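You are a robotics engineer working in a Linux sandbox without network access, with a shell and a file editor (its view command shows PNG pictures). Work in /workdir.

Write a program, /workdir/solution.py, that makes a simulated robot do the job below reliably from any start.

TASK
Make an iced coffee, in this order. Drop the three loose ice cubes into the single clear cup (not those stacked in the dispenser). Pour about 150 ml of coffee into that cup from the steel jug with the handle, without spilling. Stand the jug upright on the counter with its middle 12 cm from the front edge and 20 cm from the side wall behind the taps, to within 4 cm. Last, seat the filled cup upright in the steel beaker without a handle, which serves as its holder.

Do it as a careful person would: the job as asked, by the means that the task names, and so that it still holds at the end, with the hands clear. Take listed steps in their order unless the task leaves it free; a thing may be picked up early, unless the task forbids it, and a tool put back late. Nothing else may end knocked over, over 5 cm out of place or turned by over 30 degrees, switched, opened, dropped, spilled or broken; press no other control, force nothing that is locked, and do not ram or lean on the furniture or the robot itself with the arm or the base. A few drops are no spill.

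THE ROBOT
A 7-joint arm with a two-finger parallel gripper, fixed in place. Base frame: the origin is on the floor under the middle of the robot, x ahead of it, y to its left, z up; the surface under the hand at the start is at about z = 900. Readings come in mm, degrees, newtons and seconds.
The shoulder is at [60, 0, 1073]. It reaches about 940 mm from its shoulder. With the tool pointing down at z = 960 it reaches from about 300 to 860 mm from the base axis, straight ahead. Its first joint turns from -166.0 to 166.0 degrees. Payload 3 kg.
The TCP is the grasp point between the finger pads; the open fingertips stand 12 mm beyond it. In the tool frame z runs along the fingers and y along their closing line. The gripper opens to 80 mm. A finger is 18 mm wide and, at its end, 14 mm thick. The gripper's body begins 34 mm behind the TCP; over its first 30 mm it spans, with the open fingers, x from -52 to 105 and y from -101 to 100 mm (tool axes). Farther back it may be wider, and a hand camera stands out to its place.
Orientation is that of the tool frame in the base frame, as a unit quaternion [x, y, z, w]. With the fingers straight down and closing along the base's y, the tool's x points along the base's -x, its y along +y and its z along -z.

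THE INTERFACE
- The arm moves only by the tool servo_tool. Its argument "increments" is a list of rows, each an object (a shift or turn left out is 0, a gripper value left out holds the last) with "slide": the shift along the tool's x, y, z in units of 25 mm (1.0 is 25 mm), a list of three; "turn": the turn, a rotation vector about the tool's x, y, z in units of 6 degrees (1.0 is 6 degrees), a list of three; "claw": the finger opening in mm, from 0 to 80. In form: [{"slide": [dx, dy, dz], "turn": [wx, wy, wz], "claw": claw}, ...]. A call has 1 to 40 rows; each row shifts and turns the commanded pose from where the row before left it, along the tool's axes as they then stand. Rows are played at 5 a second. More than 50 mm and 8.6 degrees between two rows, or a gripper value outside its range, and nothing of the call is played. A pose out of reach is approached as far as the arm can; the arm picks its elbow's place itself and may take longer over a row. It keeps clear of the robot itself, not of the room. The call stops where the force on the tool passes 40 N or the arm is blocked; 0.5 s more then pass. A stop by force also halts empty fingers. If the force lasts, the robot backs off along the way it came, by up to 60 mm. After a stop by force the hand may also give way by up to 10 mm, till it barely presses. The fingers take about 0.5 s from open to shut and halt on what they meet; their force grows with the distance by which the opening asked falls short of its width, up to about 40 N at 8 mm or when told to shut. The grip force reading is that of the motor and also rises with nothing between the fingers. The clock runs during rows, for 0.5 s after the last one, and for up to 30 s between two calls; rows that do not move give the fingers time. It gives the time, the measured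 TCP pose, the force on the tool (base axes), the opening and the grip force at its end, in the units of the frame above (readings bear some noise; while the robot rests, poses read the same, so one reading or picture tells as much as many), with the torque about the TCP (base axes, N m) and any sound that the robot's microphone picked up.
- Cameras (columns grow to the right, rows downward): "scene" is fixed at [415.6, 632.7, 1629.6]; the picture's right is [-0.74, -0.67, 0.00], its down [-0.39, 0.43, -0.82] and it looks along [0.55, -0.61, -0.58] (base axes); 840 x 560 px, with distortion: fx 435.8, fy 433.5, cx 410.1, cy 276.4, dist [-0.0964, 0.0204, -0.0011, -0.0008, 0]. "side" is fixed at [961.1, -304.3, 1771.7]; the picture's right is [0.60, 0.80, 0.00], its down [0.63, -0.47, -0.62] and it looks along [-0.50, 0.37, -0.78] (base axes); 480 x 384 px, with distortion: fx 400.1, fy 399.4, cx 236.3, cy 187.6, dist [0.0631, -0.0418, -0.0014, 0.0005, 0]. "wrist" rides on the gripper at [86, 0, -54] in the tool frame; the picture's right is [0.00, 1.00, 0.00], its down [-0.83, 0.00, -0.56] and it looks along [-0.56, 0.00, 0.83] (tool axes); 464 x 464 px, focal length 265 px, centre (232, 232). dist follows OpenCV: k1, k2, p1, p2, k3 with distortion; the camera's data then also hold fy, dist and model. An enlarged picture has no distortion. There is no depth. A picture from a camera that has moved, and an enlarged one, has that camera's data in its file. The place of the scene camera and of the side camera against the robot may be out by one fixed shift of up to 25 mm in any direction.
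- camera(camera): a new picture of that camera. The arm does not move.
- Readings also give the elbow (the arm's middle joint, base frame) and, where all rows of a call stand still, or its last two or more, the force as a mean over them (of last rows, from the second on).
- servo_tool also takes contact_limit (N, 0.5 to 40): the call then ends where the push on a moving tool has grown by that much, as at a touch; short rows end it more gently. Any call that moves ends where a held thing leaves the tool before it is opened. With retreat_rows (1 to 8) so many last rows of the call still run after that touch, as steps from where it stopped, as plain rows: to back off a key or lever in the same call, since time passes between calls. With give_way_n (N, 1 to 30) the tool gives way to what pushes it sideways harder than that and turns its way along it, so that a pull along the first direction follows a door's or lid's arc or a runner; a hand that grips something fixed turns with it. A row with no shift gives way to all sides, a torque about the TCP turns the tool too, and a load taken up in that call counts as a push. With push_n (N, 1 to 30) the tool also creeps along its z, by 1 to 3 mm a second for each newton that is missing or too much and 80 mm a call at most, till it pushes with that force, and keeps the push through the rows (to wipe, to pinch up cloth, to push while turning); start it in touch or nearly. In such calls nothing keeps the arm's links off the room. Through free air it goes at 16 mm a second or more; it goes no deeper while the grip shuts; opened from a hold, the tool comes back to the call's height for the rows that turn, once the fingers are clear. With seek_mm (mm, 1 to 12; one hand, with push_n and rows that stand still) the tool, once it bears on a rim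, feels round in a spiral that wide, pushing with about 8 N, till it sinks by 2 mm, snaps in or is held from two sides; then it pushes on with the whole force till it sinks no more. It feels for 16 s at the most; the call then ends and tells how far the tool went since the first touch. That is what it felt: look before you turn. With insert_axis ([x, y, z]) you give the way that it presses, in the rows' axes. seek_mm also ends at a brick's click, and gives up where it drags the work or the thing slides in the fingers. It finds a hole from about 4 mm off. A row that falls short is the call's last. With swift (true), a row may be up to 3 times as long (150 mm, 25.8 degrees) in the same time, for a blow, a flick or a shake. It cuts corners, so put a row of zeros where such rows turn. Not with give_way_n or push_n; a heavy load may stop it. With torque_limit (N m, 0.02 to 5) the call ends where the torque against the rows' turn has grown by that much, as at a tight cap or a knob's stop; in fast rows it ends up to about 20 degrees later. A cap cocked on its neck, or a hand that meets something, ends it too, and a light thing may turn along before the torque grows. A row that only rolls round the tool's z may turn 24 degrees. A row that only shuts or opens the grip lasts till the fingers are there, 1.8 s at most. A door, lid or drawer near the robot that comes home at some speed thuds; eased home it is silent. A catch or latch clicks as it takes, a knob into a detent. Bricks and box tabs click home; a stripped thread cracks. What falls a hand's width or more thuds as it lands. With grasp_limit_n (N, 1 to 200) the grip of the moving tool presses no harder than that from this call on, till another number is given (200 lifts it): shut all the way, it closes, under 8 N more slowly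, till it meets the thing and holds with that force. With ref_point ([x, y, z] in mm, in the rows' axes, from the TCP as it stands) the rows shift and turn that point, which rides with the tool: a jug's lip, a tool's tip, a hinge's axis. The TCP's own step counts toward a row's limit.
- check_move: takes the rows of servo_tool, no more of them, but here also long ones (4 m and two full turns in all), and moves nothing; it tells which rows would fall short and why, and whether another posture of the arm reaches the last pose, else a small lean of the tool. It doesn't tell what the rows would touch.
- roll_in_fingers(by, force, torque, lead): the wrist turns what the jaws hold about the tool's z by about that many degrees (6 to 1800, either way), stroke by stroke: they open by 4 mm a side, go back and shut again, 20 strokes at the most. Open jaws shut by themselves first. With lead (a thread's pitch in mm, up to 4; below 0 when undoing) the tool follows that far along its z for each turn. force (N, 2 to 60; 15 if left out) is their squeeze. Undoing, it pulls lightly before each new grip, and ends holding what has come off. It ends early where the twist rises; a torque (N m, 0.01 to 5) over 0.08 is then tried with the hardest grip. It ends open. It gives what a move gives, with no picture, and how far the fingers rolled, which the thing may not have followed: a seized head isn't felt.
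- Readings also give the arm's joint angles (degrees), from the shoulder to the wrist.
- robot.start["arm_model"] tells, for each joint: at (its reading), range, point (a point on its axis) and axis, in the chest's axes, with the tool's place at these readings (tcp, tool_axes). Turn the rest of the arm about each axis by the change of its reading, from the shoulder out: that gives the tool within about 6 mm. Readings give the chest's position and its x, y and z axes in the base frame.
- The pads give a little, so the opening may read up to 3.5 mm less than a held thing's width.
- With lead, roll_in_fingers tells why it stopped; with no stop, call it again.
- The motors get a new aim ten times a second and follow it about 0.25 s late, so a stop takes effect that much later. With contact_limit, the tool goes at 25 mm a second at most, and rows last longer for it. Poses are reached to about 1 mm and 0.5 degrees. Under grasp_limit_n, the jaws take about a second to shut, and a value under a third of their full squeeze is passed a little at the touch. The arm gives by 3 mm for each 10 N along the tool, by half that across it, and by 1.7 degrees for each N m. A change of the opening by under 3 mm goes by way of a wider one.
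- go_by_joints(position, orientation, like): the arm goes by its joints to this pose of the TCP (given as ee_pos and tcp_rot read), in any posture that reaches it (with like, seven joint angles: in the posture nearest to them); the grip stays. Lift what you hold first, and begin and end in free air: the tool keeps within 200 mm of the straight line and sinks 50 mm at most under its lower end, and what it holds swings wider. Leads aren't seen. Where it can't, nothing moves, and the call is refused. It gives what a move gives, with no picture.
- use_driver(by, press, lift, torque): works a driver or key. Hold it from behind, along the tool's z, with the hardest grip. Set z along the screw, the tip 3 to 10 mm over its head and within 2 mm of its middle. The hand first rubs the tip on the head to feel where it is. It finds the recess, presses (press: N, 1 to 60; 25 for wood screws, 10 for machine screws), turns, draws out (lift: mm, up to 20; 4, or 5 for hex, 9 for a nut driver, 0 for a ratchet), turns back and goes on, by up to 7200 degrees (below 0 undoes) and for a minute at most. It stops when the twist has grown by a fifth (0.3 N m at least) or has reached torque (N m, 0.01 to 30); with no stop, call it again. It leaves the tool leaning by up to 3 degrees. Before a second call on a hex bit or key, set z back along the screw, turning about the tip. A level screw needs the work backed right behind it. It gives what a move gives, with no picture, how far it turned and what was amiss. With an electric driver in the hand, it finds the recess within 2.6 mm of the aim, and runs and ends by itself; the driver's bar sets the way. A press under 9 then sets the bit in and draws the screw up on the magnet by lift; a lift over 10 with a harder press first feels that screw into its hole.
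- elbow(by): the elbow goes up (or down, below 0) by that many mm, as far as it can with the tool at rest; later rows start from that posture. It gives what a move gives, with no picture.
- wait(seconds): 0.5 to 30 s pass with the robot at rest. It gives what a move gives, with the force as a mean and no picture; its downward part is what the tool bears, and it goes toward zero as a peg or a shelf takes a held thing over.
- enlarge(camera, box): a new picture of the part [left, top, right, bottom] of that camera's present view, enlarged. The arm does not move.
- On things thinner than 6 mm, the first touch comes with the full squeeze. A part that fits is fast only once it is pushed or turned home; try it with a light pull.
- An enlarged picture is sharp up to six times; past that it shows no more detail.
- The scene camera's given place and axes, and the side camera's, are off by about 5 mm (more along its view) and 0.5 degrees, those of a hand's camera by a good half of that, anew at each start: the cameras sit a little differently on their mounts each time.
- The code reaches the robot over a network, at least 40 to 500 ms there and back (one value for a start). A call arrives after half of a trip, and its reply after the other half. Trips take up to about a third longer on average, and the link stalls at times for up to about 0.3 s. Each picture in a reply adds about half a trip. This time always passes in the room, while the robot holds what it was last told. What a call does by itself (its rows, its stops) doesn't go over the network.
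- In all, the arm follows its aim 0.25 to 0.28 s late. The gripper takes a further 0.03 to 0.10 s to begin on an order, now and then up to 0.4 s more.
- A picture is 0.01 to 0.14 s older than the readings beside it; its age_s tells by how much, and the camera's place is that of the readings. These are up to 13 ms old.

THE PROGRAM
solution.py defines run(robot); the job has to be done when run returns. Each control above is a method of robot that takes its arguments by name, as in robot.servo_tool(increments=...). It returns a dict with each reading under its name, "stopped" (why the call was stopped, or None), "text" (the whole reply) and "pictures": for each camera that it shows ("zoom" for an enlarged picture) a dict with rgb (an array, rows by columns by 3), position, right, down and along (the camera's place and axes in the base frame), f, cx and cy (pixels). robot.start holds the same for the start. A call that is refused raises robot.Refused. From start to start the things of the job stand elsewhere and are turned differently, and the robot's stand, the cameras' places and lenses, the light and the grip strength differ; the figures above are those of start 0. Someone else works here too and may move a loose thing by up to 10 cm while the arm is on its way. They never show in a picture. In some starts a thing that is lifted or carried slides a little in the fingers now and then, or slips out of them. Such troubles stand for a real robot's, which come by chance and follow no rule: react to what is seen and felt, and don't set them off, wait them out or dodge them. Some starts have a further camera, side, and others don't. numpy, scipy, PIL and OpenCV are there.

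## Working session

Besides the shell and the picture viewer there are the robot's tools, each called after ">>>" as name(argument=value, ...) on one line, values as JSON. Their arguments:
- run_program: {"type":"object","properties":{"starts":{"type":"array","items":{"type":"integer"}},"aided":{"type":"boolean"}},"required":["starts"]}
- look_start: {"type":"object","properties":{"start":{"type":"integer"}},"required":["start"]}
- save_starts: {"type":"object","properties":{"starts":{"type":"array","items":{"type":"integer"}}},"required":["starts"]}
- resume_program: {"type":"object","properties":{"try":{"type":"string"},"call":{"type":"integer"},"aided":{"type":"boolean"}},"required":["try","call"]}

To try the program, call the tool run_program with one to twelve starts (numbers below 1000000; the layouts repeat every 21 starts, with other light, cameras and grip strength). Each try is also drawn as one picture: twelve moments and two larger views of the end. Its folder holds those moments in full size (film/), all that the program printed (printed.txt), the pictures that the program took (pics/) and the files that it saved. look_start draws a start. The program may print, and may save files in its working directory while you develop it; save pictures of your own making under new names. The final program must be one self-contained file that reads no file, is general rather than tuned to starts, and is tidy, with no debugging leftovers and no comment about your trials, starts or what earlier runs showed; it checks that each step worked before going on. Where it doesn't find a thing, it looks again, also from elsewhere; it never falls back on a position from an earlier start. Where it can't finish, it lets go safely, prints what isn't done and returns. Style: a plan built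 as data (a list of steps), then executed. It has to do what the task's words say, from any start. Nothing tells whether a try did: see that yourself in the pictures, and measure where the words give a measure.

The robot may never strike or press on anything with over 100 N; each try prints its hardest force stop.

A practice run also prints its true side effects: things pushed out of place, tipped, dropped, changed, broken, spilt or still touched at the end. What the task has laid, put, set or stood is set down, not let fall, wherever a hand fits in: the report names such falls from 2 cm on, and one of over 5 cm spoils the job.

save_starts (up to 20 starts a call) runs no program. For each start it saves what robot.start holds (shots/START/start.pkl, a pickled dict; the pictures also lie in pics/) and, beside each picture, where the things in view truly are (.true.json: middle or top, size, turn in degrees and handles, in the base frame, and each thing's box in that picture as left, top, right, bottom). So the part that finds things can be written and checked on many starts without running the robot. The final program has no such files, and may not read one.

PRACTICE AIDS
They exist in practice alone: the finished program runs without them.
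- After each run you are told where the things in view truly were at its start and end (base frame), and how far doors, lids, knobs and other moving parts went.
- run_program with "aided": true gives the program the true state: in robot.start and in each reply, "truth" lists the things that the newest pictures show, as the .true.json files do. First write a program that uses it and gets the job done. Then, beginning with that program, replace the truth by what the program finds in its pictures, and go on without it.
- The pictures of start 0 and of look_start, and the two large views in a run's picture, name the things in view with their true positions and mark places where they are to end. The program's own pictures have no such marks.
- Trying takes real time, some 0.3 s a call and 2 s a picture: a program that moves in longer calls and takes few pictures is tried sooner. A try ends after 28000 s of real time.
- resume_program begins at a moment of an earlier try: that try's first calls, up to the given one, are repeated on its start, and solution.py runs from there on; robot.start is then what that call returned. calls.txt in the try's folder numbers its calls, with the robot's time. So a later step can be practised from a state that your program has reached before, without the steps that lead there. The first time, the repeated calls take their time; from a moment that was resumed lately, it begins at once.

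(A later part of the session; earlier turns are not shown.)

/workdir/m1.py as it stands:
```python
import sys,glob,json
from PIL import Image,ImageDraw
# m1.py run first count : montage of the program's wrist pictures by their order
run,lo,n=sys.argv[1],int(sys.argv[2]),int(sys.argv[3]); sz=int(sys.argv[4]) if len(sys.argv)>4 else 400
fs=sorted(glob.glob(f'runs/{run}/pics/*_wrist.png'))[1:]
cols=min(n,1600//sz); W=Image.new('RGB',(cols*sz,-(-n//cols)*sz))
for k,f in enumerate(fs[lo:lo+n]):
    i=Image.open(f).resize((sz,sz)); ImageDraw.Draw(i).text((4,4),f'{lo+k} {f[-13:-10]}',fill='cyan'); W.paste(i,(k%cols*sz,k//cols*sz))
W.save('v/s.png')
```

>>> run_program(starts=[130,131,132,133,134,135,136,137,138,139,140,141])

```text
start 130: the program ran to its end; ended at 499 s after 187 calls; force stops 0; side effects: none; picture: runs/050_start130/film.png
truly, at the start (base frame, mm): ice cube middle [453.0, 266.0, 909.0], turned 38.0 degrees; plastic cup middle [362.0, 461.0, 959.0], turned 31.0 degrees; ice cube middle [274.0, 272.0, 909.0], turned -126.0 degrees; ice cube middle [566.0, 163.0, 909.0], turned 30.0 degrees; steel milk jug middle [202.0, 386.0, 955.0], turned 52.0 degrees; right counter corner top [382.0, 269.0, 900.0], turned -45.0 degrees; steel beaker middle [298.0, 747.0, 944.0], turned -11.0 degrees
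truly, at the end (base frame, mm): ice cube middle [304.0, 755.0, 984.0], turned -162.0 degrees; plastic cup middle [297.0, 747.0, 987.0], turned 98.0 degrees; ice cube middle [296.0, 728.0, 984.0], turned 70.0 degrees; ice cube middle [281.0, 748.0, 983.0], turned -20.0 degrees; steel milk jug middle [440.0, 167.0, 955.0], turned 31.0 degrees; right counter corner top [382.0, 269.0, 900.0], turned -45.0 degrees; steel beaker middle [297.0, 747.0, 944.0], turned -10.0 degrees
truly, parts that move: right pick-up tray slides from 0 (shut) to 135 (open) mm: 0 at the start, 0 to 0 on the way, 0 at the end; stop key slides from 0 (shut) to 2 (open) mm: -0 at the start, -0 to -0 on the way, -0 at the end; americano key slides from 0 (shut) to 2 (open) mm: -0 at the start, -0 to -0 on the way, -0 at the end; hot water key slides from 0 (shut) to 2 (open) mm: -0 at the start, -0 to -0 on the way, -0 at the end; lungo key slides from 0 (shut) to 2 (open) mm: -0 at the start, -0 to -0 on the way, -0 at the end; rinse key slides from 0 (shut) to 2 (open) mm: -0 at the start, -0 to -0 on the way, -0 at the end; double key slides from 0 (shut) to 2 (open) mm: -0 at the start, -0 to -0 on the way, -0 at the end; espresso key slides from 0 (shut) to 2 (open) mm: -0 at the start, -0 to -0 on the way, -0 at the end
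done: find the counter
done: find the things
done: drop ice cube 1 into the cup
done: drop ice cube 2 into the cup
done: drop ice cube 3 into the cup
160 ml are poured
done: pour the coffee
done: stand the jug at its place
done: seat the cup in the beaker
done: see that the jug is still at its place

start 131: the program ran to its end; ended at 443 s after 187 calls; force stops 0; side effects: none; picture: runs/050_start131/film.png
truly, at the start (base frame, mm): ice cube middle [500.0, 12.0, 909.0], turned -96.0 degrees; plastic cup middle [727.0, 51.0, 959.0], turned 17.0 degrees; ice cube middle [363.0, -95.0, 909.0], turned 164.0 degrees; ice cube middle [471.0, -50.0, 909.0], turned 46.0 degrees; steel milk jug middle [477.0, 118.0, 955.0], turned 144.0 degrees; right counter corner top [410.0, -30.0, 900.0], turned -90.0 degrees; steel beaker middle [865.0, 395.0, 944.0], turned 146.0 degrees; rinse key middle [921.0, -78.0, 1254.0], slid to -0.0 (shut 0.0, open 2.0); hot water key middle [938.0, -31.0, 1254.0], slid to -0.0 (shut 0.0, open 2.0); stop key middle [904.0, -125.0, 1254.0], slid to -0.0 (shut 0.0, open 2.0); americano key middle [955.0, 16.0, 1254.0], slid to -0.0 (shut 0.0, open 2.0); lungo key middle [972.0, 63.0, 1254.0], slid to -0.0 (shut 0.0, open 2.0)
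truly, at the end (base frame, mm): ice cube middle [869.0, 403.0, 986.0], turned -62.0 degrees; plastic cup middle [865.0, 395.0, 989.0], turned 106.0 degrees; ice cube middle [850.0, 386.0, 986.0], turned 117.0 degrees; ice cube middle [878.0, 384.0, 984.0], turned 86.0 degrees; steel milk jug middle [374.0, -149.0, 955.0], turned -71.0 degrees; right counter corner top [410.0, -30.0, 900.0], turned -90.0 degrees; steel beaker middle [865.0, 395.0, 944.0], turned 146.0 degrees
truly, parts that move: rinse key slides from 0 (shut) to 2 (open) mm: -0 at the start, -0 to -0 on the way, -0 at the end; hot water key slides from 0 (shut) to 2 (open) mm: -0 at the start, -0 to -0 on the way, -0 at the end; stop key slides from 0 (shut) to 2 (open) mm: -0 at the start, -0 to -0 on the way, -0 at the end; americano key slides from 0 (shut) to 2 (open) mm: -0 at the start, -0 to -0 on the way, -0 at the end; lungo key slides from 0 (shut) to 2 (open) mm: -0 at the start, -0 to -0 on the way, -0 at the end; right pick-up tray slides from 0 (shut) to 135 (open) mm: 0 at the start, 0 to 0 on the way, 0 at the end; double key slides from 0 (shut) to 2 (open) mm: -0 at the start, -0 to -0 on the way, -0 at the end; espresso key slides from 0 (shut) to 2 (open) mm: -0 at the start, -0 to -0 on the way, -0 at the end
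done: find the counter
done: find the things
done: drop ice cube 1 into the cup
done: drop ice cube 2 into the cup
done: drop ice cube 3 into the cup
153 ml are poured
done: pour the coffee
done: stand the jug at its place
done: seat the cup in the beaker
done: see that the jug is still at its place

start 132: the program ran to its end; ended at 522 s after 203 calls; force stops 0; side effects: none; picture: runs/050_start132/film.png
truly, at the start (base frame, mm): ice cube middle [514.0, -108.0, 909.0], turned -51.0 degrees; plastic cup middle [745.0, 284.0, 959.0], turned 24.0 degrees; ice cube middle [406.0, -136.0, 909.0], turned -120.0 degrees; ice cube middle [418.0, -258.0, 909.0], turned 135.0 degrees; steel milk jug middle [448.0, 2.0, 955.0], turned 19.0 degrees; right counter corner top [460.0, -80.0, 900.0], turned -90.0 degrees; steel beaker middle [769.0, 86.0, 944.0], turned -49.0 degrees; right pick-up tray middle [477.0, 276.0, 916.0], slid to 0.0 (shut 0.0, open 135.0); middle pick-up tray middle [477.0, 479.0, 916.0], slid to 0.0 (shut 0.0, open 135.0)
truly, at the end (base frame, mm): ice cube middle [787.0, 75.0, 981.0], turned -38.0 degrees; plastic cup middle [770.0, 87.0, 982.0], turned 26.0 degrees; ice cube middle [763.0, 99.0, 981.0], turned -6.0 degrees; ice cube middle [759.0, 70.0, 980.0], turned 110.0 degrees; steel milk jug middle [427.0, -183.0, 955.0], turned 47.0 degrees; right counter corner top [460.0, -80.0, 900.0], turned -90.0 degrees; steel beaker middle [770.0, 87.0, 944.0], turned -51.0 degrees
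truly, parts that move: right pick-up tray slides from 0 (shut) to 135 (open) mm: 0 at the start, 0 to 0 on the way, 0 at the end; middle pick-up tray slides from 0 (shut) to 135 (open) mm: 0 at the start, 0 to 0 on the way, 0 at the end; americano key slides from 0 (shut) to 2 (open) mm: -0 at the start, -0 to -0 on the way, -0 at the end; hot water key slides from 0 (shut) to 2 (open) mm: -0 at the start, -0 to -0 on the way, -0 at the end; lungo key slides from 0 (shut) to 2 (open) mm: -0 at the start, -0 to -0 on the way, -0 at the end; rinse key slides from 0 (shut) to 2 (open) mm: -0 at the start, -0 to -0 on the way, -0 at the end; double key slides from 0 (shut) to 2 (open) mm: -0 at the start, -0 to -0 on the way, -0 at the end; espresso key slides from 0 (shut) to 2 (open) mm: -0 at the start, -0 to -0 on the way, -0 at the end
done: find the counter
done: find the things
done: drop ice cube 1 into the cup
done: drop ice cube 2 into the cup
done: drop ice cube 3 into the cup
pour the coffee: the jug doesn't sit in the fingers as it should
151 ml are poured
done: pour the coffee
done: stand the jug at its place
done: seat the cup in the beaker
done: see that the jug is still at its place

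start 133: the program ran to its end; ended at 481 s after 190 calls; force stops 0; side effects: none; picture: runs/050_start133/film.png
truly, at the start (base frame, mm): ice cube middle [539.0, 510.0, 909.0], turned 5.0 degrees; plastic cup middle [232.0, 766.0, 959.0], turned -15.0 degrees; ice cube middle [423.0, 500.0, 909.0], turned 8.0 degrees; ice cube middle [342.0, 592.0, 909.0], turned -61.0 degrees; steel milk jug middle [217.0, 449.0, 955.0], turned -1.0 degrees; right counter corner top [330.0, 510.0, 900.0], turned 0.0 degrees; steel beaker middle [75.0, 696.0, 944.0], turned -115.0 degrees; right pick-up tray middle [-26.0, 527.0, 916.0], slid to 0.0 (shut 0.0, open 135.0)
truly, at the end (base frame, mm): ice cube middle [73.0, 682.0, 980.0], turned -20.0 degrees; plastic cup middle [75.0, 698.0, 982.0], turned -118.0 degrees; ice cube middle [56.0, 700.0, 980.0], turned 74.0 degrees; ice cube middle [80.0, 704.0, 979.0], turned -53.0 degrees; steel milk jug middle [441.0, 462.0, 955.0], turned -70.0 degrees; right counter corner top [330.0, 510.0, 900.0], turned 0.0 degrees; steel beaker middle [75.0, 698.0, 944.0], turned -118.0 degrees
truly, parts that move: right pick-up tray slides from 0 (shut) to 135 (open) mm: 0 at the start, 0 to 0 on the way, 0 at the end; americano key slides from 0 (shut) to 2 (open) mm: -0 at the start, -0 to -0 on the way, -0 at the end; hot water key slides from 0 (shut) to 2 (open) mm: -0 at the start, -0 to -0 on the way, -0 at the end; lungo key slides from 0 (shut) to 2 (open) mm: -0 at the start, -0 to -0 on the way, -0 at the end; rinse key slides from 0 (shut) to 2 (open) mm: -0 at the start, -0 to -0 on the way, -0 at the end; double key slides from 0 (shut) to 2 (open) mm: -0 at the start, -0 to -0 on the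 way, -0 at the end; stop key slides from 0 (shut) to 2 (open) mm: -0 at the start, -0 to -0 on the way, -0 at the end; espresso key slides from 0 (shut) to 2 (open) mm: -0 at the start, -0 to -0 on the way, -0 at the end
done: find the counter
done: find the things
done: drop ice cube 1 into the cup
done: drop ice cube 2 into the cup
done: drop ice cube 3 into the cup
143 ml are poured
done: pour the coffee
done: stand the jug at its place
done: seat the cup in the beaker
done: see that the jug is still at its place

start 134: the program ran to its end; ended at 499 s after 244 calls; force stops 0; side effects: milk jug tipped; spilled 147 ml or g; something was spilt; picture: runs/050_start134/film.png
truly, at the start (base frame, mm): ice cube middle [431.0, 54.0, 909.0], turned -31.0 degrees; plastic cup middle [596.0, 168.0, 959.0], turned 79.0 degrees; ice cube middle [372.0, 29.0, 909.0], turned -76.0 degrees; ice cube middle [372.0, -247.0, 909.0], turned 107.0 degrees; steel milk jug middle [368.0, 142.0, 955.0], turned -174.0 degrees; right counter corner top [460.0, -30.0, 900.0], turned -90.0 degrees; steel beaker middle [765.0, 182.0, 944.0], turned -45.0 degrees
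truly, at the end (base frame, mm): ice cube middle [596.0, 181.0, 921.0], turned 133.0 degrees; plastic cup middle [597.0, 167.0, 959.0], turned 79.0 degrees; ice cube middle [607.0, 156.0, 940.0], turned -15.0 degrees; ice cube middle [609.0, 157.0, 921.0], turned 130.0 degrees; steel milk jug middle [522.0, 2.0, 932.0], turned -101.0 degrees; right counter corner top [460.0, -30.0, 900.0], turned -90.0 degrees; steel beaker middle [765.0, 182.0, 944.0], turned -45.0 degrees; right pick-up tray middle [477.0, 326.0, 916.0], slid to -0.0 (shut 0.0, open 135.0); middle pick-up tray middle [477.0, 529.0, 916.0], slid to 0.0 (shut 0.0, open 135.0)
truly, parts that move: right pick-up tray slides from 0 (shut) to 135 (open) mm: 0 at the start, 0 to 0 on the way, -0 at the end; stop key slides from 0 (shut) to 2 (open) mm: -0 at the start, -0 to -0 on the way, -0 at the end; hot water key slides from 0 (shut) to 2 (open) mm: -0 at the start, -0 to -0 on the way, -0 at the end; americano key slides from 0 (shut) to 2 (open) mm: -0 at the start, -0 to -0 on the way, -0 at the end; rinse key slides from 0 (shut) to 2 (open) mm: -0 at the start, -0 to -0 on the way, -0 at the end; lungo key slides from 0 (shut) to 2 (open) mm: -0 at the start, -0 to -0 on the way, -0 at the end; double key slides from 0 (shut) to 2 (open) mm: -0 at the start, -0 to -0 on the way, -0 at the end; espresso key slides from 0 (shut) to 2 (open) mm: -0 at the start, -0 to -0 on the way, -0 at the end
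done: find the counter
done: find the things
done: drop ice cube 1 into the cup
done: drop ice cube 2 into the cup
done: drop ice cube 3 into the cup
pour the coffee: the jug doesn't sit in the fingers as it should
pour the coffee: stopped in row 9: the held thing left the tool; the commanded pose is now the measured one
pour the coffee: the jug isn't to be seen
pour the coffee: the jug isn't to be seen
pour the coffee: the jug isn't to be seen
pour the coffee: the jug isn't to be seen
pour the coffee: the jug isn't to be seen
pour the coffee: the jug isn't to be seen
not done: pour the coffee; stand the jug at its place; seat the cup in the beaker; see that the jug is still at its place

start 135: the program ran to its end; ended at 395 s after 163 calls; force stops 0; side effects: none; picture: runs/050_start135/film.png
truly, at the start (base frame, mm): ice cube middle [198.0, -338.0, 909.0], turned 27.0 degrees; plastic cup middle [682.0, -377.0, 959.0], turned 116.0 degrees; ice cube middle [163.0, -518.0, 909.0], turned 124.0 degrees; ice cube middle [282.0, -404.0, 909.0], turned -80.0 degrees; steel milk jug middle [360.0, -220.0, 955.0], turned 119.0 degrees; right counter corner top [198.0, -382.0, 900.0], turned -135.0 degrees; steel beaker middle [564.0, -513.0, 944.0], turned -42.0 degrees; right pick-up tray middle [462.0, -142.0, 916.0], slid to 0.0 (shut 0.0, open 135.0)
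truly, at the end (base frame, mm): ice cube middle [584.0, -512.0, 978.0], turned 19.0 degrees; plastic cup middle [564.0, -515.0, 982.0], turned 110.0 degrees; ice cube middle [562.0, -529.0, 978.0], turned -160.0 degrees; ice cube middle [557.0, -507.0, 977.0], turned -163.0 degrees; steel milk jug middle [100.0, -432.0, 955.0], turned -16.0 degrees; right counter corner top [198.0, -382.0, 900.0], turned -135.0 degrees; steel beaker middle [564.0, -515.0, 944.0], turned -44.0 degrees
truly, parts that move: right pick-up tray slides from 0 (shut) to 135 (open) mm: 0 at the start, 0 to 0 on the way, 0 at the end; americano key slides from 0 (shut) to 2 (open) mm: -0 at the start, -0 to -0 on the way, -0 at the end; hot water key slides from 0 (shut) to 2 (open) mm: -0 at the start, -0 to -0 on the way, -0 at the end; lungo key slides from 0 (shut) to 2 (open) mm: -0 at the start, -0 to -0 on the way, -0 at the end; rinse key slides from 0 (shut) to 2 (open) mm: -0 at the start, -0 to -0 on the way, -0 at the end; double key slides from 0 (shut) to 2 (open) mm: -0 at the start, -0 to -0 on the way, -0 at the end; espresso key slides from 0 (shut) to 2 (open) mm: -0 at the start, -0 to -0 on the way, -0 at the end; standby key slides from 0 (shut) to 2 (open) mm: -0 at the start, -0 to -0 on the way, -0 at the end
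done: find the counter
done: find the things
done: drop ice cube 1 into the cup
done: drop ice cube 2 into the cup
done: drop ice cube 3 into the cup
140 ml are poured
done: pour the coffee
done: stand the jug at its place
done: seat the cup in the beaker
done: see that the jug is still at its place

start 136: the program ran to its end; ended at 430 s after 183 calls; force stops 0; side effects: none; picture: runs/050_start136/film.png
truly, at the start (base frame, mm): ice cube middle [365.0, 188.0, 909.0], turned -87.0 degrees; plastic cup middle [429.0, 530.0, 959.0], turned 107.0 degrees; ice cube middle [563.0, 177.0, 909.0], turned 142.0 degrees; ice cube middle [406.0, 291.0, 909.0], turned -160.0 degrees; steel milk jug middle [347.0, 381.0, 955.0], turned 7.0 degrees; right counter corner top [417.0, 233.0, 900.0], turned -45.0 degrees; steel beaker middle [602.0, 575.0, 944.0], turned -152.0 degrees; right pick-up tray middle [177.0, 497.0, 916.0], slid to 0.0 (shut 0.0, open 135.0)
truly, at the end (base frame, mm): ice cube middle [605.0, 587.0, 986.0], turned -33.0 degrees; plastic cup middle [601.0, 575.0, 987.0], turned 176.0 degrees; ice cube middle [585.0, 571.0, 986.0], turned 143.0 degrees; ice cube middle [620.0, 572.0, 984.0], turned 91.0 degrees; steel milk jug middle [473.0, 120.0, 955.0], turned -39.0 degrees; right counter corner top [417.0, 233.0, 900.0], turned -45.0 degrees; steel beaker middle [601.0, 574.0, 944.0], turned -153.0 degrees
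truly, parts that move: right pick-up tray slides from 0 (shut) to 135 (open) mm: 0 at the start, 0 to 0 on the way, 0 at the end; middle pick-up tray slides from 0 (shut) to 135 (open) mm: 0 at the start, 0 to 0 on the way, 0 at the end; rinse key slides from 0 (shut) to 2 (open) mm: -0 at the start, -0 to -0 on the way, -0 at the end; stop key slides from 0 (shut) to 2 (open) mm: -0 at the start, -0 to -0 on the way, -0 at the end; hot water key slides from 0 (shut) to 2 (open) mm: -0 at the start, -0 to -0 on the way, -0 at the end; double key slides from 0 (shut) to 2 (open) mm: -0 at the start, -0 to -0 on the way, -0 at the end; americano key slides from 0 (shut) to 2 (open) mm: -0 at the start, -0 to -0 on the way, -0 at the end
done: find the counter
done: find the things
drop ice cube 1 into the cup: the cube is no longer where it was
done: drop ice cube 1 into the cup
done: drop ice cube 2 into the cup
done: drop ice cube 3 into the cup
pour the coffee: the jug is no longer where it was
153 ml are poured
done: pour the coffee
done: stand the jug at its place
done: seat the cup in the beaker
done: see that the jug is still at its place

start 137: the program ran to its end; ended at 510 s after 207 calls; force stops 0; side effects: none; picture: runs/050_start137/film.png
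truly, at the start (base frame, mm): ice cube middle [492.0, -128.0, 909.0], turned -77.0 degrees; plastic cup middle [759.0, 292.0, 959.0], turned 173.0 degrees; ice cube middle [550.0, -123.0, 909.0], turned -21.0 degrees; ice cube middle [474.0, -192.0, 909.0], turned 120.0 degrees; steel milk jug middle [562.0, 126.0, 955.0], turned -176.0 degrees; right counter corner top [510.0, -80.0, 900.0], turned -90.0 degrees; steel beaker middle [829.0, 68.0, 944.0], turned 83.0 degrees
truly, at the end (base frame, mm): ice cube middle [838.0, 51.0, 981.0], turned -136.0 degrees; plastic cup middle [830.0, 69.0, 982.0], turned 82.0 degrees; ice cube middle [831.0, 84.0, 981.0], turned 151.0 degrees; ice cube middle [811.0, 70.0, 980.0], turned -27.0 degrees; steel milk jug middle [478.0, -183.0, 955.0], turned 41.0 degrees; right counter corner top [510.0, -80.0, 900.0], turned -90.0 degrees; steel beaker middle [830.0, 69.0, 944.0], turned 82.0 degrees
truly, parts that move: right pick-up tray slides from 0 (shut) to 135 (open) mm: 0 at the start, 0 to 0 on the way, 0 at the end; hot water key slides from 0 (shut) to 2 (open) mm: -0 at the start, -0 to -0 on the way, -0 at the end; americano key slides from 0 (shut) to 2 (open) mm: -0 at the start, -0 to -0 on the way, -0 at the end; rinse key slides from 0 (shut) to 2 (open) mm: -0 at the start, -0 to -0 on the way, -0 at the end; lungo key slides from 0 (shut) to 2 (open) mm: -0 at the start, -0 to -0 on the way, -0 at the end; stop key slides from 0 (shut) to 2 (open) mm: -0 at the start, -0 to -0 on the way, -0 at the end; double key slides from 0 (shut) to 2 (open) mm: -0 at the start, -0 to -0 on the way, -0 at the end; espresso key slides from 0 (shut) to 2 (open) mm: -0 at the start, -0 to -0 on the way, -0 at the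 end
done: find the counter
done: find the things
done: drop ice cube 1 into the cup
done: drop ice cube 2 into the cup
done: drop ice cube 3 into the cup
158 ml are poured
done: pour the coffee
done: stand the jug at its place
done: seat the cup in the beaker
done: see that the jug is still at its place

start 138: the program ran to its end; ended at 467 s after 191 calls; force stops 0; side effects: none; picture: runs/050_start138/film.png
truly, at the start (base frame, mm): ice cube middle [466.0, 86.0, 909.0], turned 165.0 degrees; plastic cup middle [519.0, 595.0, 959.0], turned -80.0 degrees; ice cube middle [390.0, 273.0, 909.0], turned 159.0 degrees; ice cube middle [326.0, 234.0, 909.0], turned 56.0 degrees; steel milk jug middle [192.0, 382.0, 955.0], turned -180.0 degrees; right counter corner top [382.0, 269.0, 900.0], turned -45.0 degrees; steel beaker middle [315.0, 687.0, 944.0], turned -44.0 degrees; americano menu tile middle [417.0, -346.0, 1347.0], slid to -0.0 (shut 0.0, open 2.0); iced coffee menu tile middle [417.0, -346.0, 1306.0], slid to -0.0 (shut 0.0, open 2.0); espresso menu tile middle [417.0, -346.0, 1388.0], slid to -0.0 (shut 0.0, open 2.0); iced latte menu tile middle [417.0, -346.0, 1265.0], slid to -0.0 (shut 0.0, open 2.0); soda menu tile middle [417.0, -346.0, 1224.0], slid to -0.0 (shut 0.0, open 2.0)
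truly, at the end (base frame, mm): ice cube middle [321.0, 698.0, 981.0], turned 8.0 degrees; plastic cup middle [315.0, 686.0, 982.0], turned -42.0 degrees; ice cube middle [323.0, 670.0, 981.0], turned 83.0 degrees; ice cube middle [297.0, 682.0, 980.0], turned 86.0 degrees; steel milk jug middle [432.0, 170.0, 955.0], turned 72.0 degrees; right counter corner top [382.0, 269.0, 900.0], turned -45.0 degrees; steel beaker middle [315.0, 686.0, 944.0], turned -42.0 degrees
truly, parts that move: americano menu tile slides from 0 (shut) to 2 (open) mm: -0 at the start, -0 to -0 on the way, -0 at the end; iced coffee menu tile slides from 0 (shut) to 2 (open) mm: -0 at the start, -0 to -0 on the way, -0 at the end; espresso menu tile slides from 0 (shut) to 2 (open) mm: -0 at the start, -0 to -0 on the way, -0 at the end; iced latte menu tile slides from 0 (shut) to 2 (open) mm: -0 at the start, -0 to -0 on the way, -0 at the end; soda menu tile slides from 0 (shut) to 2 (open) mm: -0 at the start, -0 to -0 on the way, -0 at the end; right pick-up tray slides from 0 (shut) to 135 (open) mm: 0 at the start, 0 to 0 on the way, 0 at the end; stop key slides from 0 (shut) to 2 (open) mm: -0 at the start, -0 to -0 on the way, -0 at the end; americano key slides from 0 (shut) to 2 (open) mm: -0 at the start, -0 to -0 on the way, -0 at the end
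done: find the counter
done: find the things
done: drop ice cube 1 into the cup
done: drop ice cube 2 into the cup
done: drop ice cube 3 into the cup
161 ml are poured
done: pour the coffee
done: stand the jug at its place
done: seat the cup in the beaker
done: see that the jug is still at its place

start 139: the program ran to its end; ended at 443 s after 179 calls; force stops 0; side effects: none; picture: runs/050_start139/film.png
truly, at the start (base frame, mm): ice cube middle [167.0, -464.0, 909.0], turned -106.0 degrees; plastic cup middle [610.0, -394.0, 959.0], turned -15.0 degrees; ice cube middle [298.0, -537.0, 909.0], turned 7.0 degrees; ice cube middle [272.0, -387.0, 909.0], turned -166.0 degrees; steel milk jug middle [401.0, -248.0, 955.0], turned -79.0 degrees; right counter corner top [304.0, -417.0, 900.0], turned -135.0 degrees; steel beaker middle [796.0, -467.0, 944.0], turned -42.0 degrees; right pick-up tray middle [568.0, -177.0, 916.0], slid to 0.0 (shut 0.0, open 135.0)
truly, at the end (base frame, mm): ice cube middle [801.0, -459.0, 985.0], turned 103.0 degrees; plastic cup middle [793.0, -469.0, 986.0], turned -126.0 degrees; ice cube middle [777.0, -466.0, 985.0], turned 120.0 degrees; ice cube middle [789.0, -486.0, 985.0], turned -62.0 degrees; steel milk jug middle [190.0, -471.0, 955.0], turned -163.0 degrees; right counter corner top [304.0, -417.0, 900.0], turned -135.0 degrees; steel beaker middle [793.0, -469.0, 944.0], turned -45.0 degrees
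truly, parts that move: right pick-up tray slides from 0 (shut) to 135 (open) mm: 0 at the start, 0 to 0 on the way, 0 at the end; americano key slides from 0 (shut) to 2 (open) mm: -0 at the start, -0 to -0 on the way, -0 at the end; hot water key slides from 0 (shut) to 2 (open) mm: -0 at the start, -0 to -0 on the way, -0 at the end; lungo key slides from 0 (shut) to 2 (open) mm: -0 at the start, -0 to -0 on the way, -0 at the end; rinse key slides from 0 (shut) to 2 (open) mm: -0 at the start, -0 to -0 on the way, -0 at the end; double key slides from 0 (shut) to 2 (open) mm: -0 at the start, -0 to -0 on the way, -0 at the end; stop key slides from 0 (shut) to 2 (open) mm: -0 at the start, -0 to -0 on the way, -0 at the end; espresso key slides from 0 (shut) to 2 (open) mm: -0 at the start, -0 to -0 on the way, -0 at the end
done: find the counter
done: find the things
done: drop ice cube 1 into the cup
done: drop ice cube 2 into the cup
drop ice cube 3 into the cup: the cube is no longer where it was
done: drop ice cube 3 into the cup
151 ml are poured
done: pour the coffee
done: stand the jug at its place
done: seat the cup in the beaker
done: see that the jug is still at its place

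start 140: the program ran to its end; ended at 446 s after 174 calls; force stops 0; side effects: none; picture: runs/050_start140/film.png
truly, at the start (base frame, mm): ice cube middle [488.0, -200.0, 909.0], turned 153.0 degrees; plastic cup middle [610.0, 250.0, 959.0], turned 86.0 degrees; ice cube middle [450.0, -136.0, 909.0], turned 90.0 degrees; ice cube middle [336.0, -185.0, 909.0], turned -24.0 degrees; steel milk jug middle [392.0, 93.0, 955.0], turned 32.0 degrees; right counter corner top [410.0, -30.0, 900.0], turned -90.0 degrees; steel beaker middle [810.0, -24.0, 944.0], turned -81.0 degrees; right pick-up tray middle [427.0, 326.0, 916.0], slid to 0.0 (shut 0.0, open 135.0)
truly, at the end (base frame, mm): ice cube middle [797.0, -11.0, 987.0], turned 165.0 degrees; plastic cup middle [808.0, -23.0, 988.0], turned 65.0 degrees; ice cube middle [803.0, -39.0, 987.0], turned 163.0 degrees; ice cube middle [822.0, -23.0, 986.0], turned -116.0 degrees; steel milk jug middle [379.0, -144.0, 955.0], turned -14.0 degrees; right counter corner top [410.0, -30.0, 900.0], turned -90.0 degrees; steel beaker middle [808.0, -23.0, 944.0], turned -83.0 degrees
truly, parts that move: right pick-up tray slides from 0 (shut) to 135 (open) mm: 0 at the start, 0 to 0 on the way, 0 at the end; americano key slides from 0 (shut) to 2 (open) mm: -0 at the start, -0 to -0 on the way, -0 at the end; hot water key slides from 0 (shut) to 2 (open) mm: -0 at the start, -0 to -0 on the way, -0 at the end; lungo key slides from 0 (shut) to 2 (open) mm: -0 at the start, -0 to -0 on the way, -0 at the end; rinse key slides from 0 (shut) to 2 (open) mm: -0 at the start, -0 to -0 on the way, -0 at the end; double key slides from 0 (shut) to 2 (open) mm: -0 at the start,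 -0 to -0 on the way, -0 at the end; stop key slides from 0 (shut) to 2 (open) mm: -0 at the start, -0 to -0 on the way, -0 at the end; espresso key slides from 0 (shut) to 2 (open) mm: -0 at the start, -0 to -0 on the way, -0 at the end
done: find the counter
done: find the things
done: drop ice cube 1 into the cup
done: drop ice cube 2 into the cup
done: drop ice cube 3 into the cup
pour the coffee: stopped in row 29: the force on the tool changed by as much as was asked; the commanded pose now lies on the row's line, as far along as the tool got
153 ml are poured
done: pour the coffee
done: stand the jug at its place
done: seat the cup in the beaker
done: see that the jug is still at its place

start 141: the program ran to its end; ended at 523 s after 183 calls; force stops 0; side effects: none; picture: runs/050_start141/film.png
truly, at the start (base frame, mm): ice cube middle [459.0, -182.0, 909.0], turned 71.0 degrees; plastic cup middle [663.0, 245.0, 959.0], turned -154.0 degrees; ice cube middle [447.0, -355.0, 909.0], turned 51.0 degrees; ice cube middle [361.0, -329.0, 909.0], turned -2.0 degrees; steel milk jug middle [383.0, 32.0, 955.0], turned -63.0 degrees; right counter corner top [410.0, -130.0, 900.0], turned -90.0 degrees; steel beaker middle [800.0, -5.0, 944.0], turned 61.0 degrees; stop key middle [904.0, -225.0, 1254.0], slid to -0.0 (shut 0.0, open 2.0); rinse key middle [921.0, -178.0, 1254.0], slid to -0.0 (shut 0.0, open 2.0); hot water key middle [938.0, -131.0, 1254.0], slid to -0.0 (shut 0.0, open 2.0)
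truly, at the end (base frame, mm): ice cube middle [816.0, -13.0, 985.0], turned -88.0 degrees; plastic cup middle [800.0, -6.0, 986.0], turned 155.0 degrees; ice cube middle [801.0, 14.0, 983.0], turned 15.0 degrees; steel milk jug middle [379.0, -240.0, 955.0], turned 6.0 degrees; right counter corner top [410.0, -130.0, 900.0], turned -90.0 degrees; steel beaker middle [800.0, -6.0, 944.0], turned 56.0 degrees
truly, parts that move: stop key slides from 0 (shut) to 2 (open) mm: -0 at the start, -0 to -0 on the way, -0 at the end; rinse key slides from 0 (shut) to 2 (open) mm: -0 at the start, -0 to -0 on the way, -0 at the end; hot water key slides from 0 (shut) to 2 (open) mm: -0 at the start, -0 to -0 on the way, -0 at the end; right pick-up tray slides from 0 (shut) to 135 (open) mm: 0 at the start, 0 to 0 on the way, 0 at the end; americano key slides from 0 (shut) to 2 (open) mm: -0 at the start, -0 to -0 on the way, -0 at the end; lungo key slides from 0 (shut) to 2 (open) mm: -0 at the start, -0 to -0 on the way, -0 at the end; double key slides from 0 (shut) to 2 (open) mm: -0 at the start, -0 to -0 on the way, -0 at the end; espresso key slides from 0 (shut) to 2 (open) mm: -0 at the start, -0 to -0 on the way, -0 at the end
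done: find the counter
done: find the things
done: drop ice cube 1 into the cup
done: drop ice cube 2 into the cup
done: drop ice cube 3 into the cup
141 ml are poured
done: pour the coffee
done: stand the jug at its place
done: seat the cup in the beaker
done: see that the jug is still at its place
```

View /workdir/v/s.png

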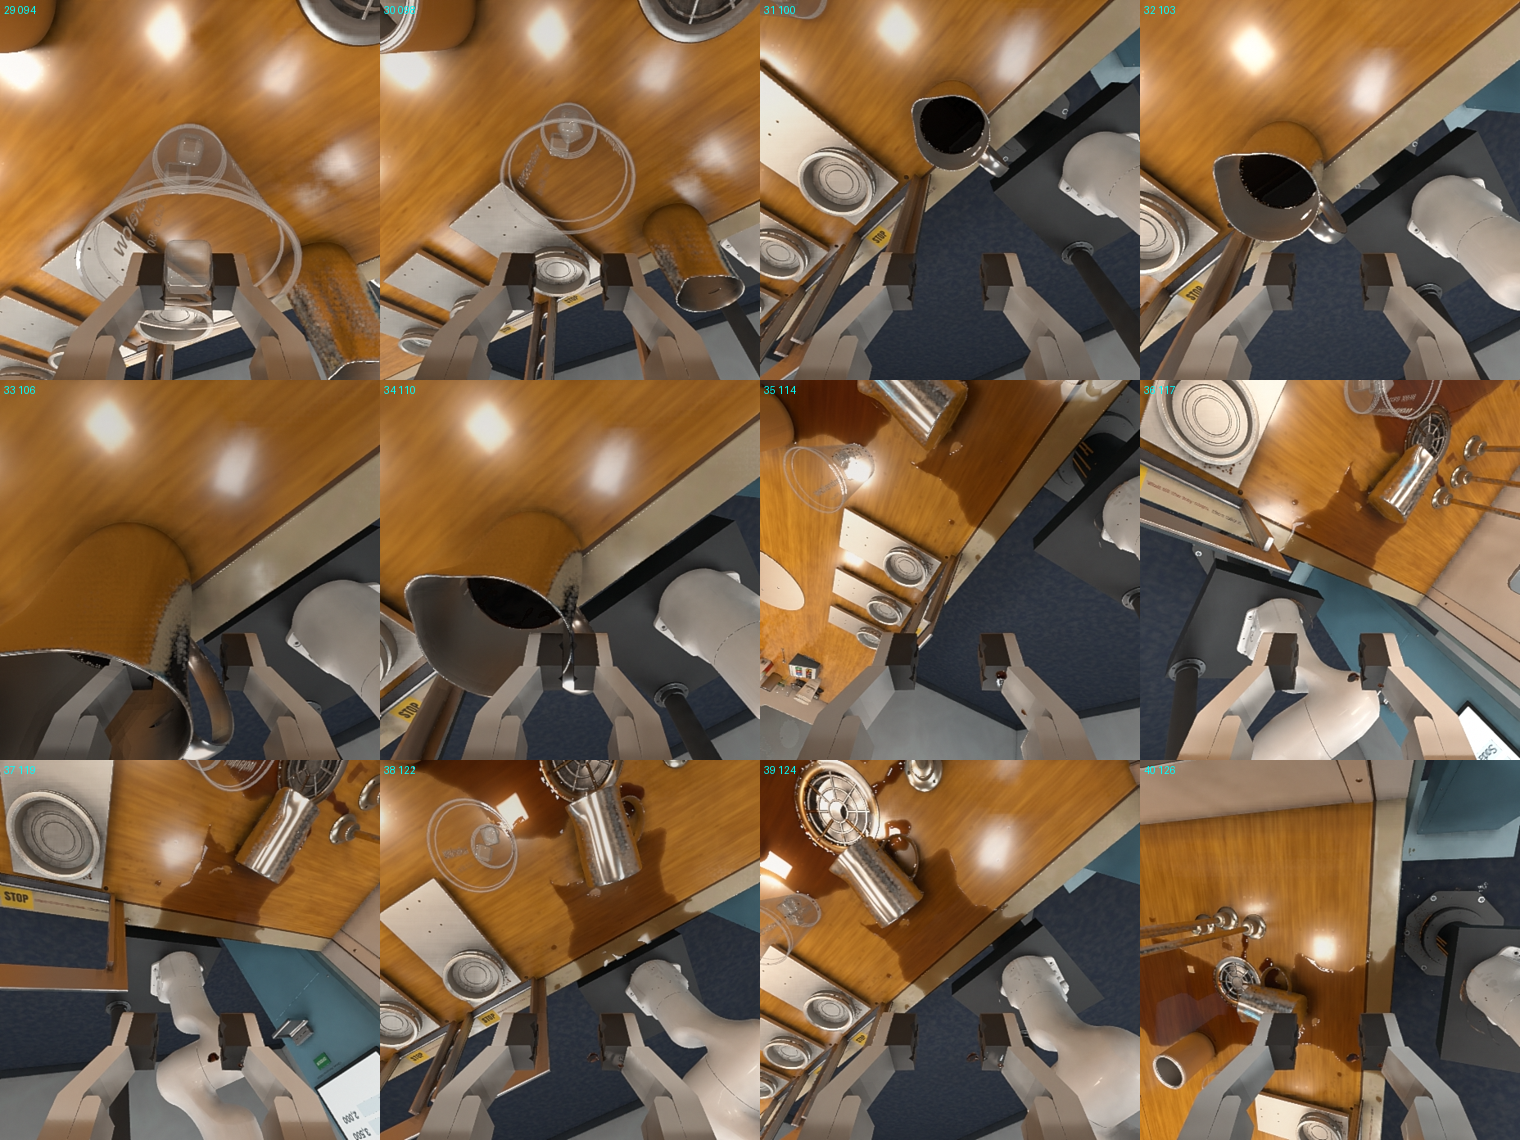

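```bash
cd /workdir; sed -n 76,112p runs/050_start140/calls.txt | tr '\n' ';'; python3 m1.py 050_start140 31 8 380
```

```text
76 167.2 s servo_tool;77 169.3 s servo_tool;78 169.5 s camera;79 173.4 s servo_tool;80 173.6 s camera;81 178.8 s servo_tool;82 178.9 s camera;83 180.8 s servo_tool;84 187.6 s servo_tool;85 190.1 s servo_tool;86 192.9 s servo_tool;87 193.1 s camera;88 198.6 s servo_tool;89 198.8 s camera;90 200.6 s servo_tool;91 207.1 s servo_tool;92 207.3 s camera;93 208.6 s servo_tool;94 210.9 s servo_tool;95 211.0 s camera;96 232.0 s wait;97 239.3 s servo_tool;98 239.5 s camera;99 245.8 s servo_tool;100 245.9 s camera;101 250.7 s servo_tool;102 250.9 s camera;103 253.1 s servo_tool;104 255.2 s wait;105 257.9 s wait;106 258.1 s camera;107 260.2 s servo_tool;108 262.4 s wait;109 265.1 s wait;110 265.3 s camera;111 267.4 s servo_tool;112 269.6 s wait;
```

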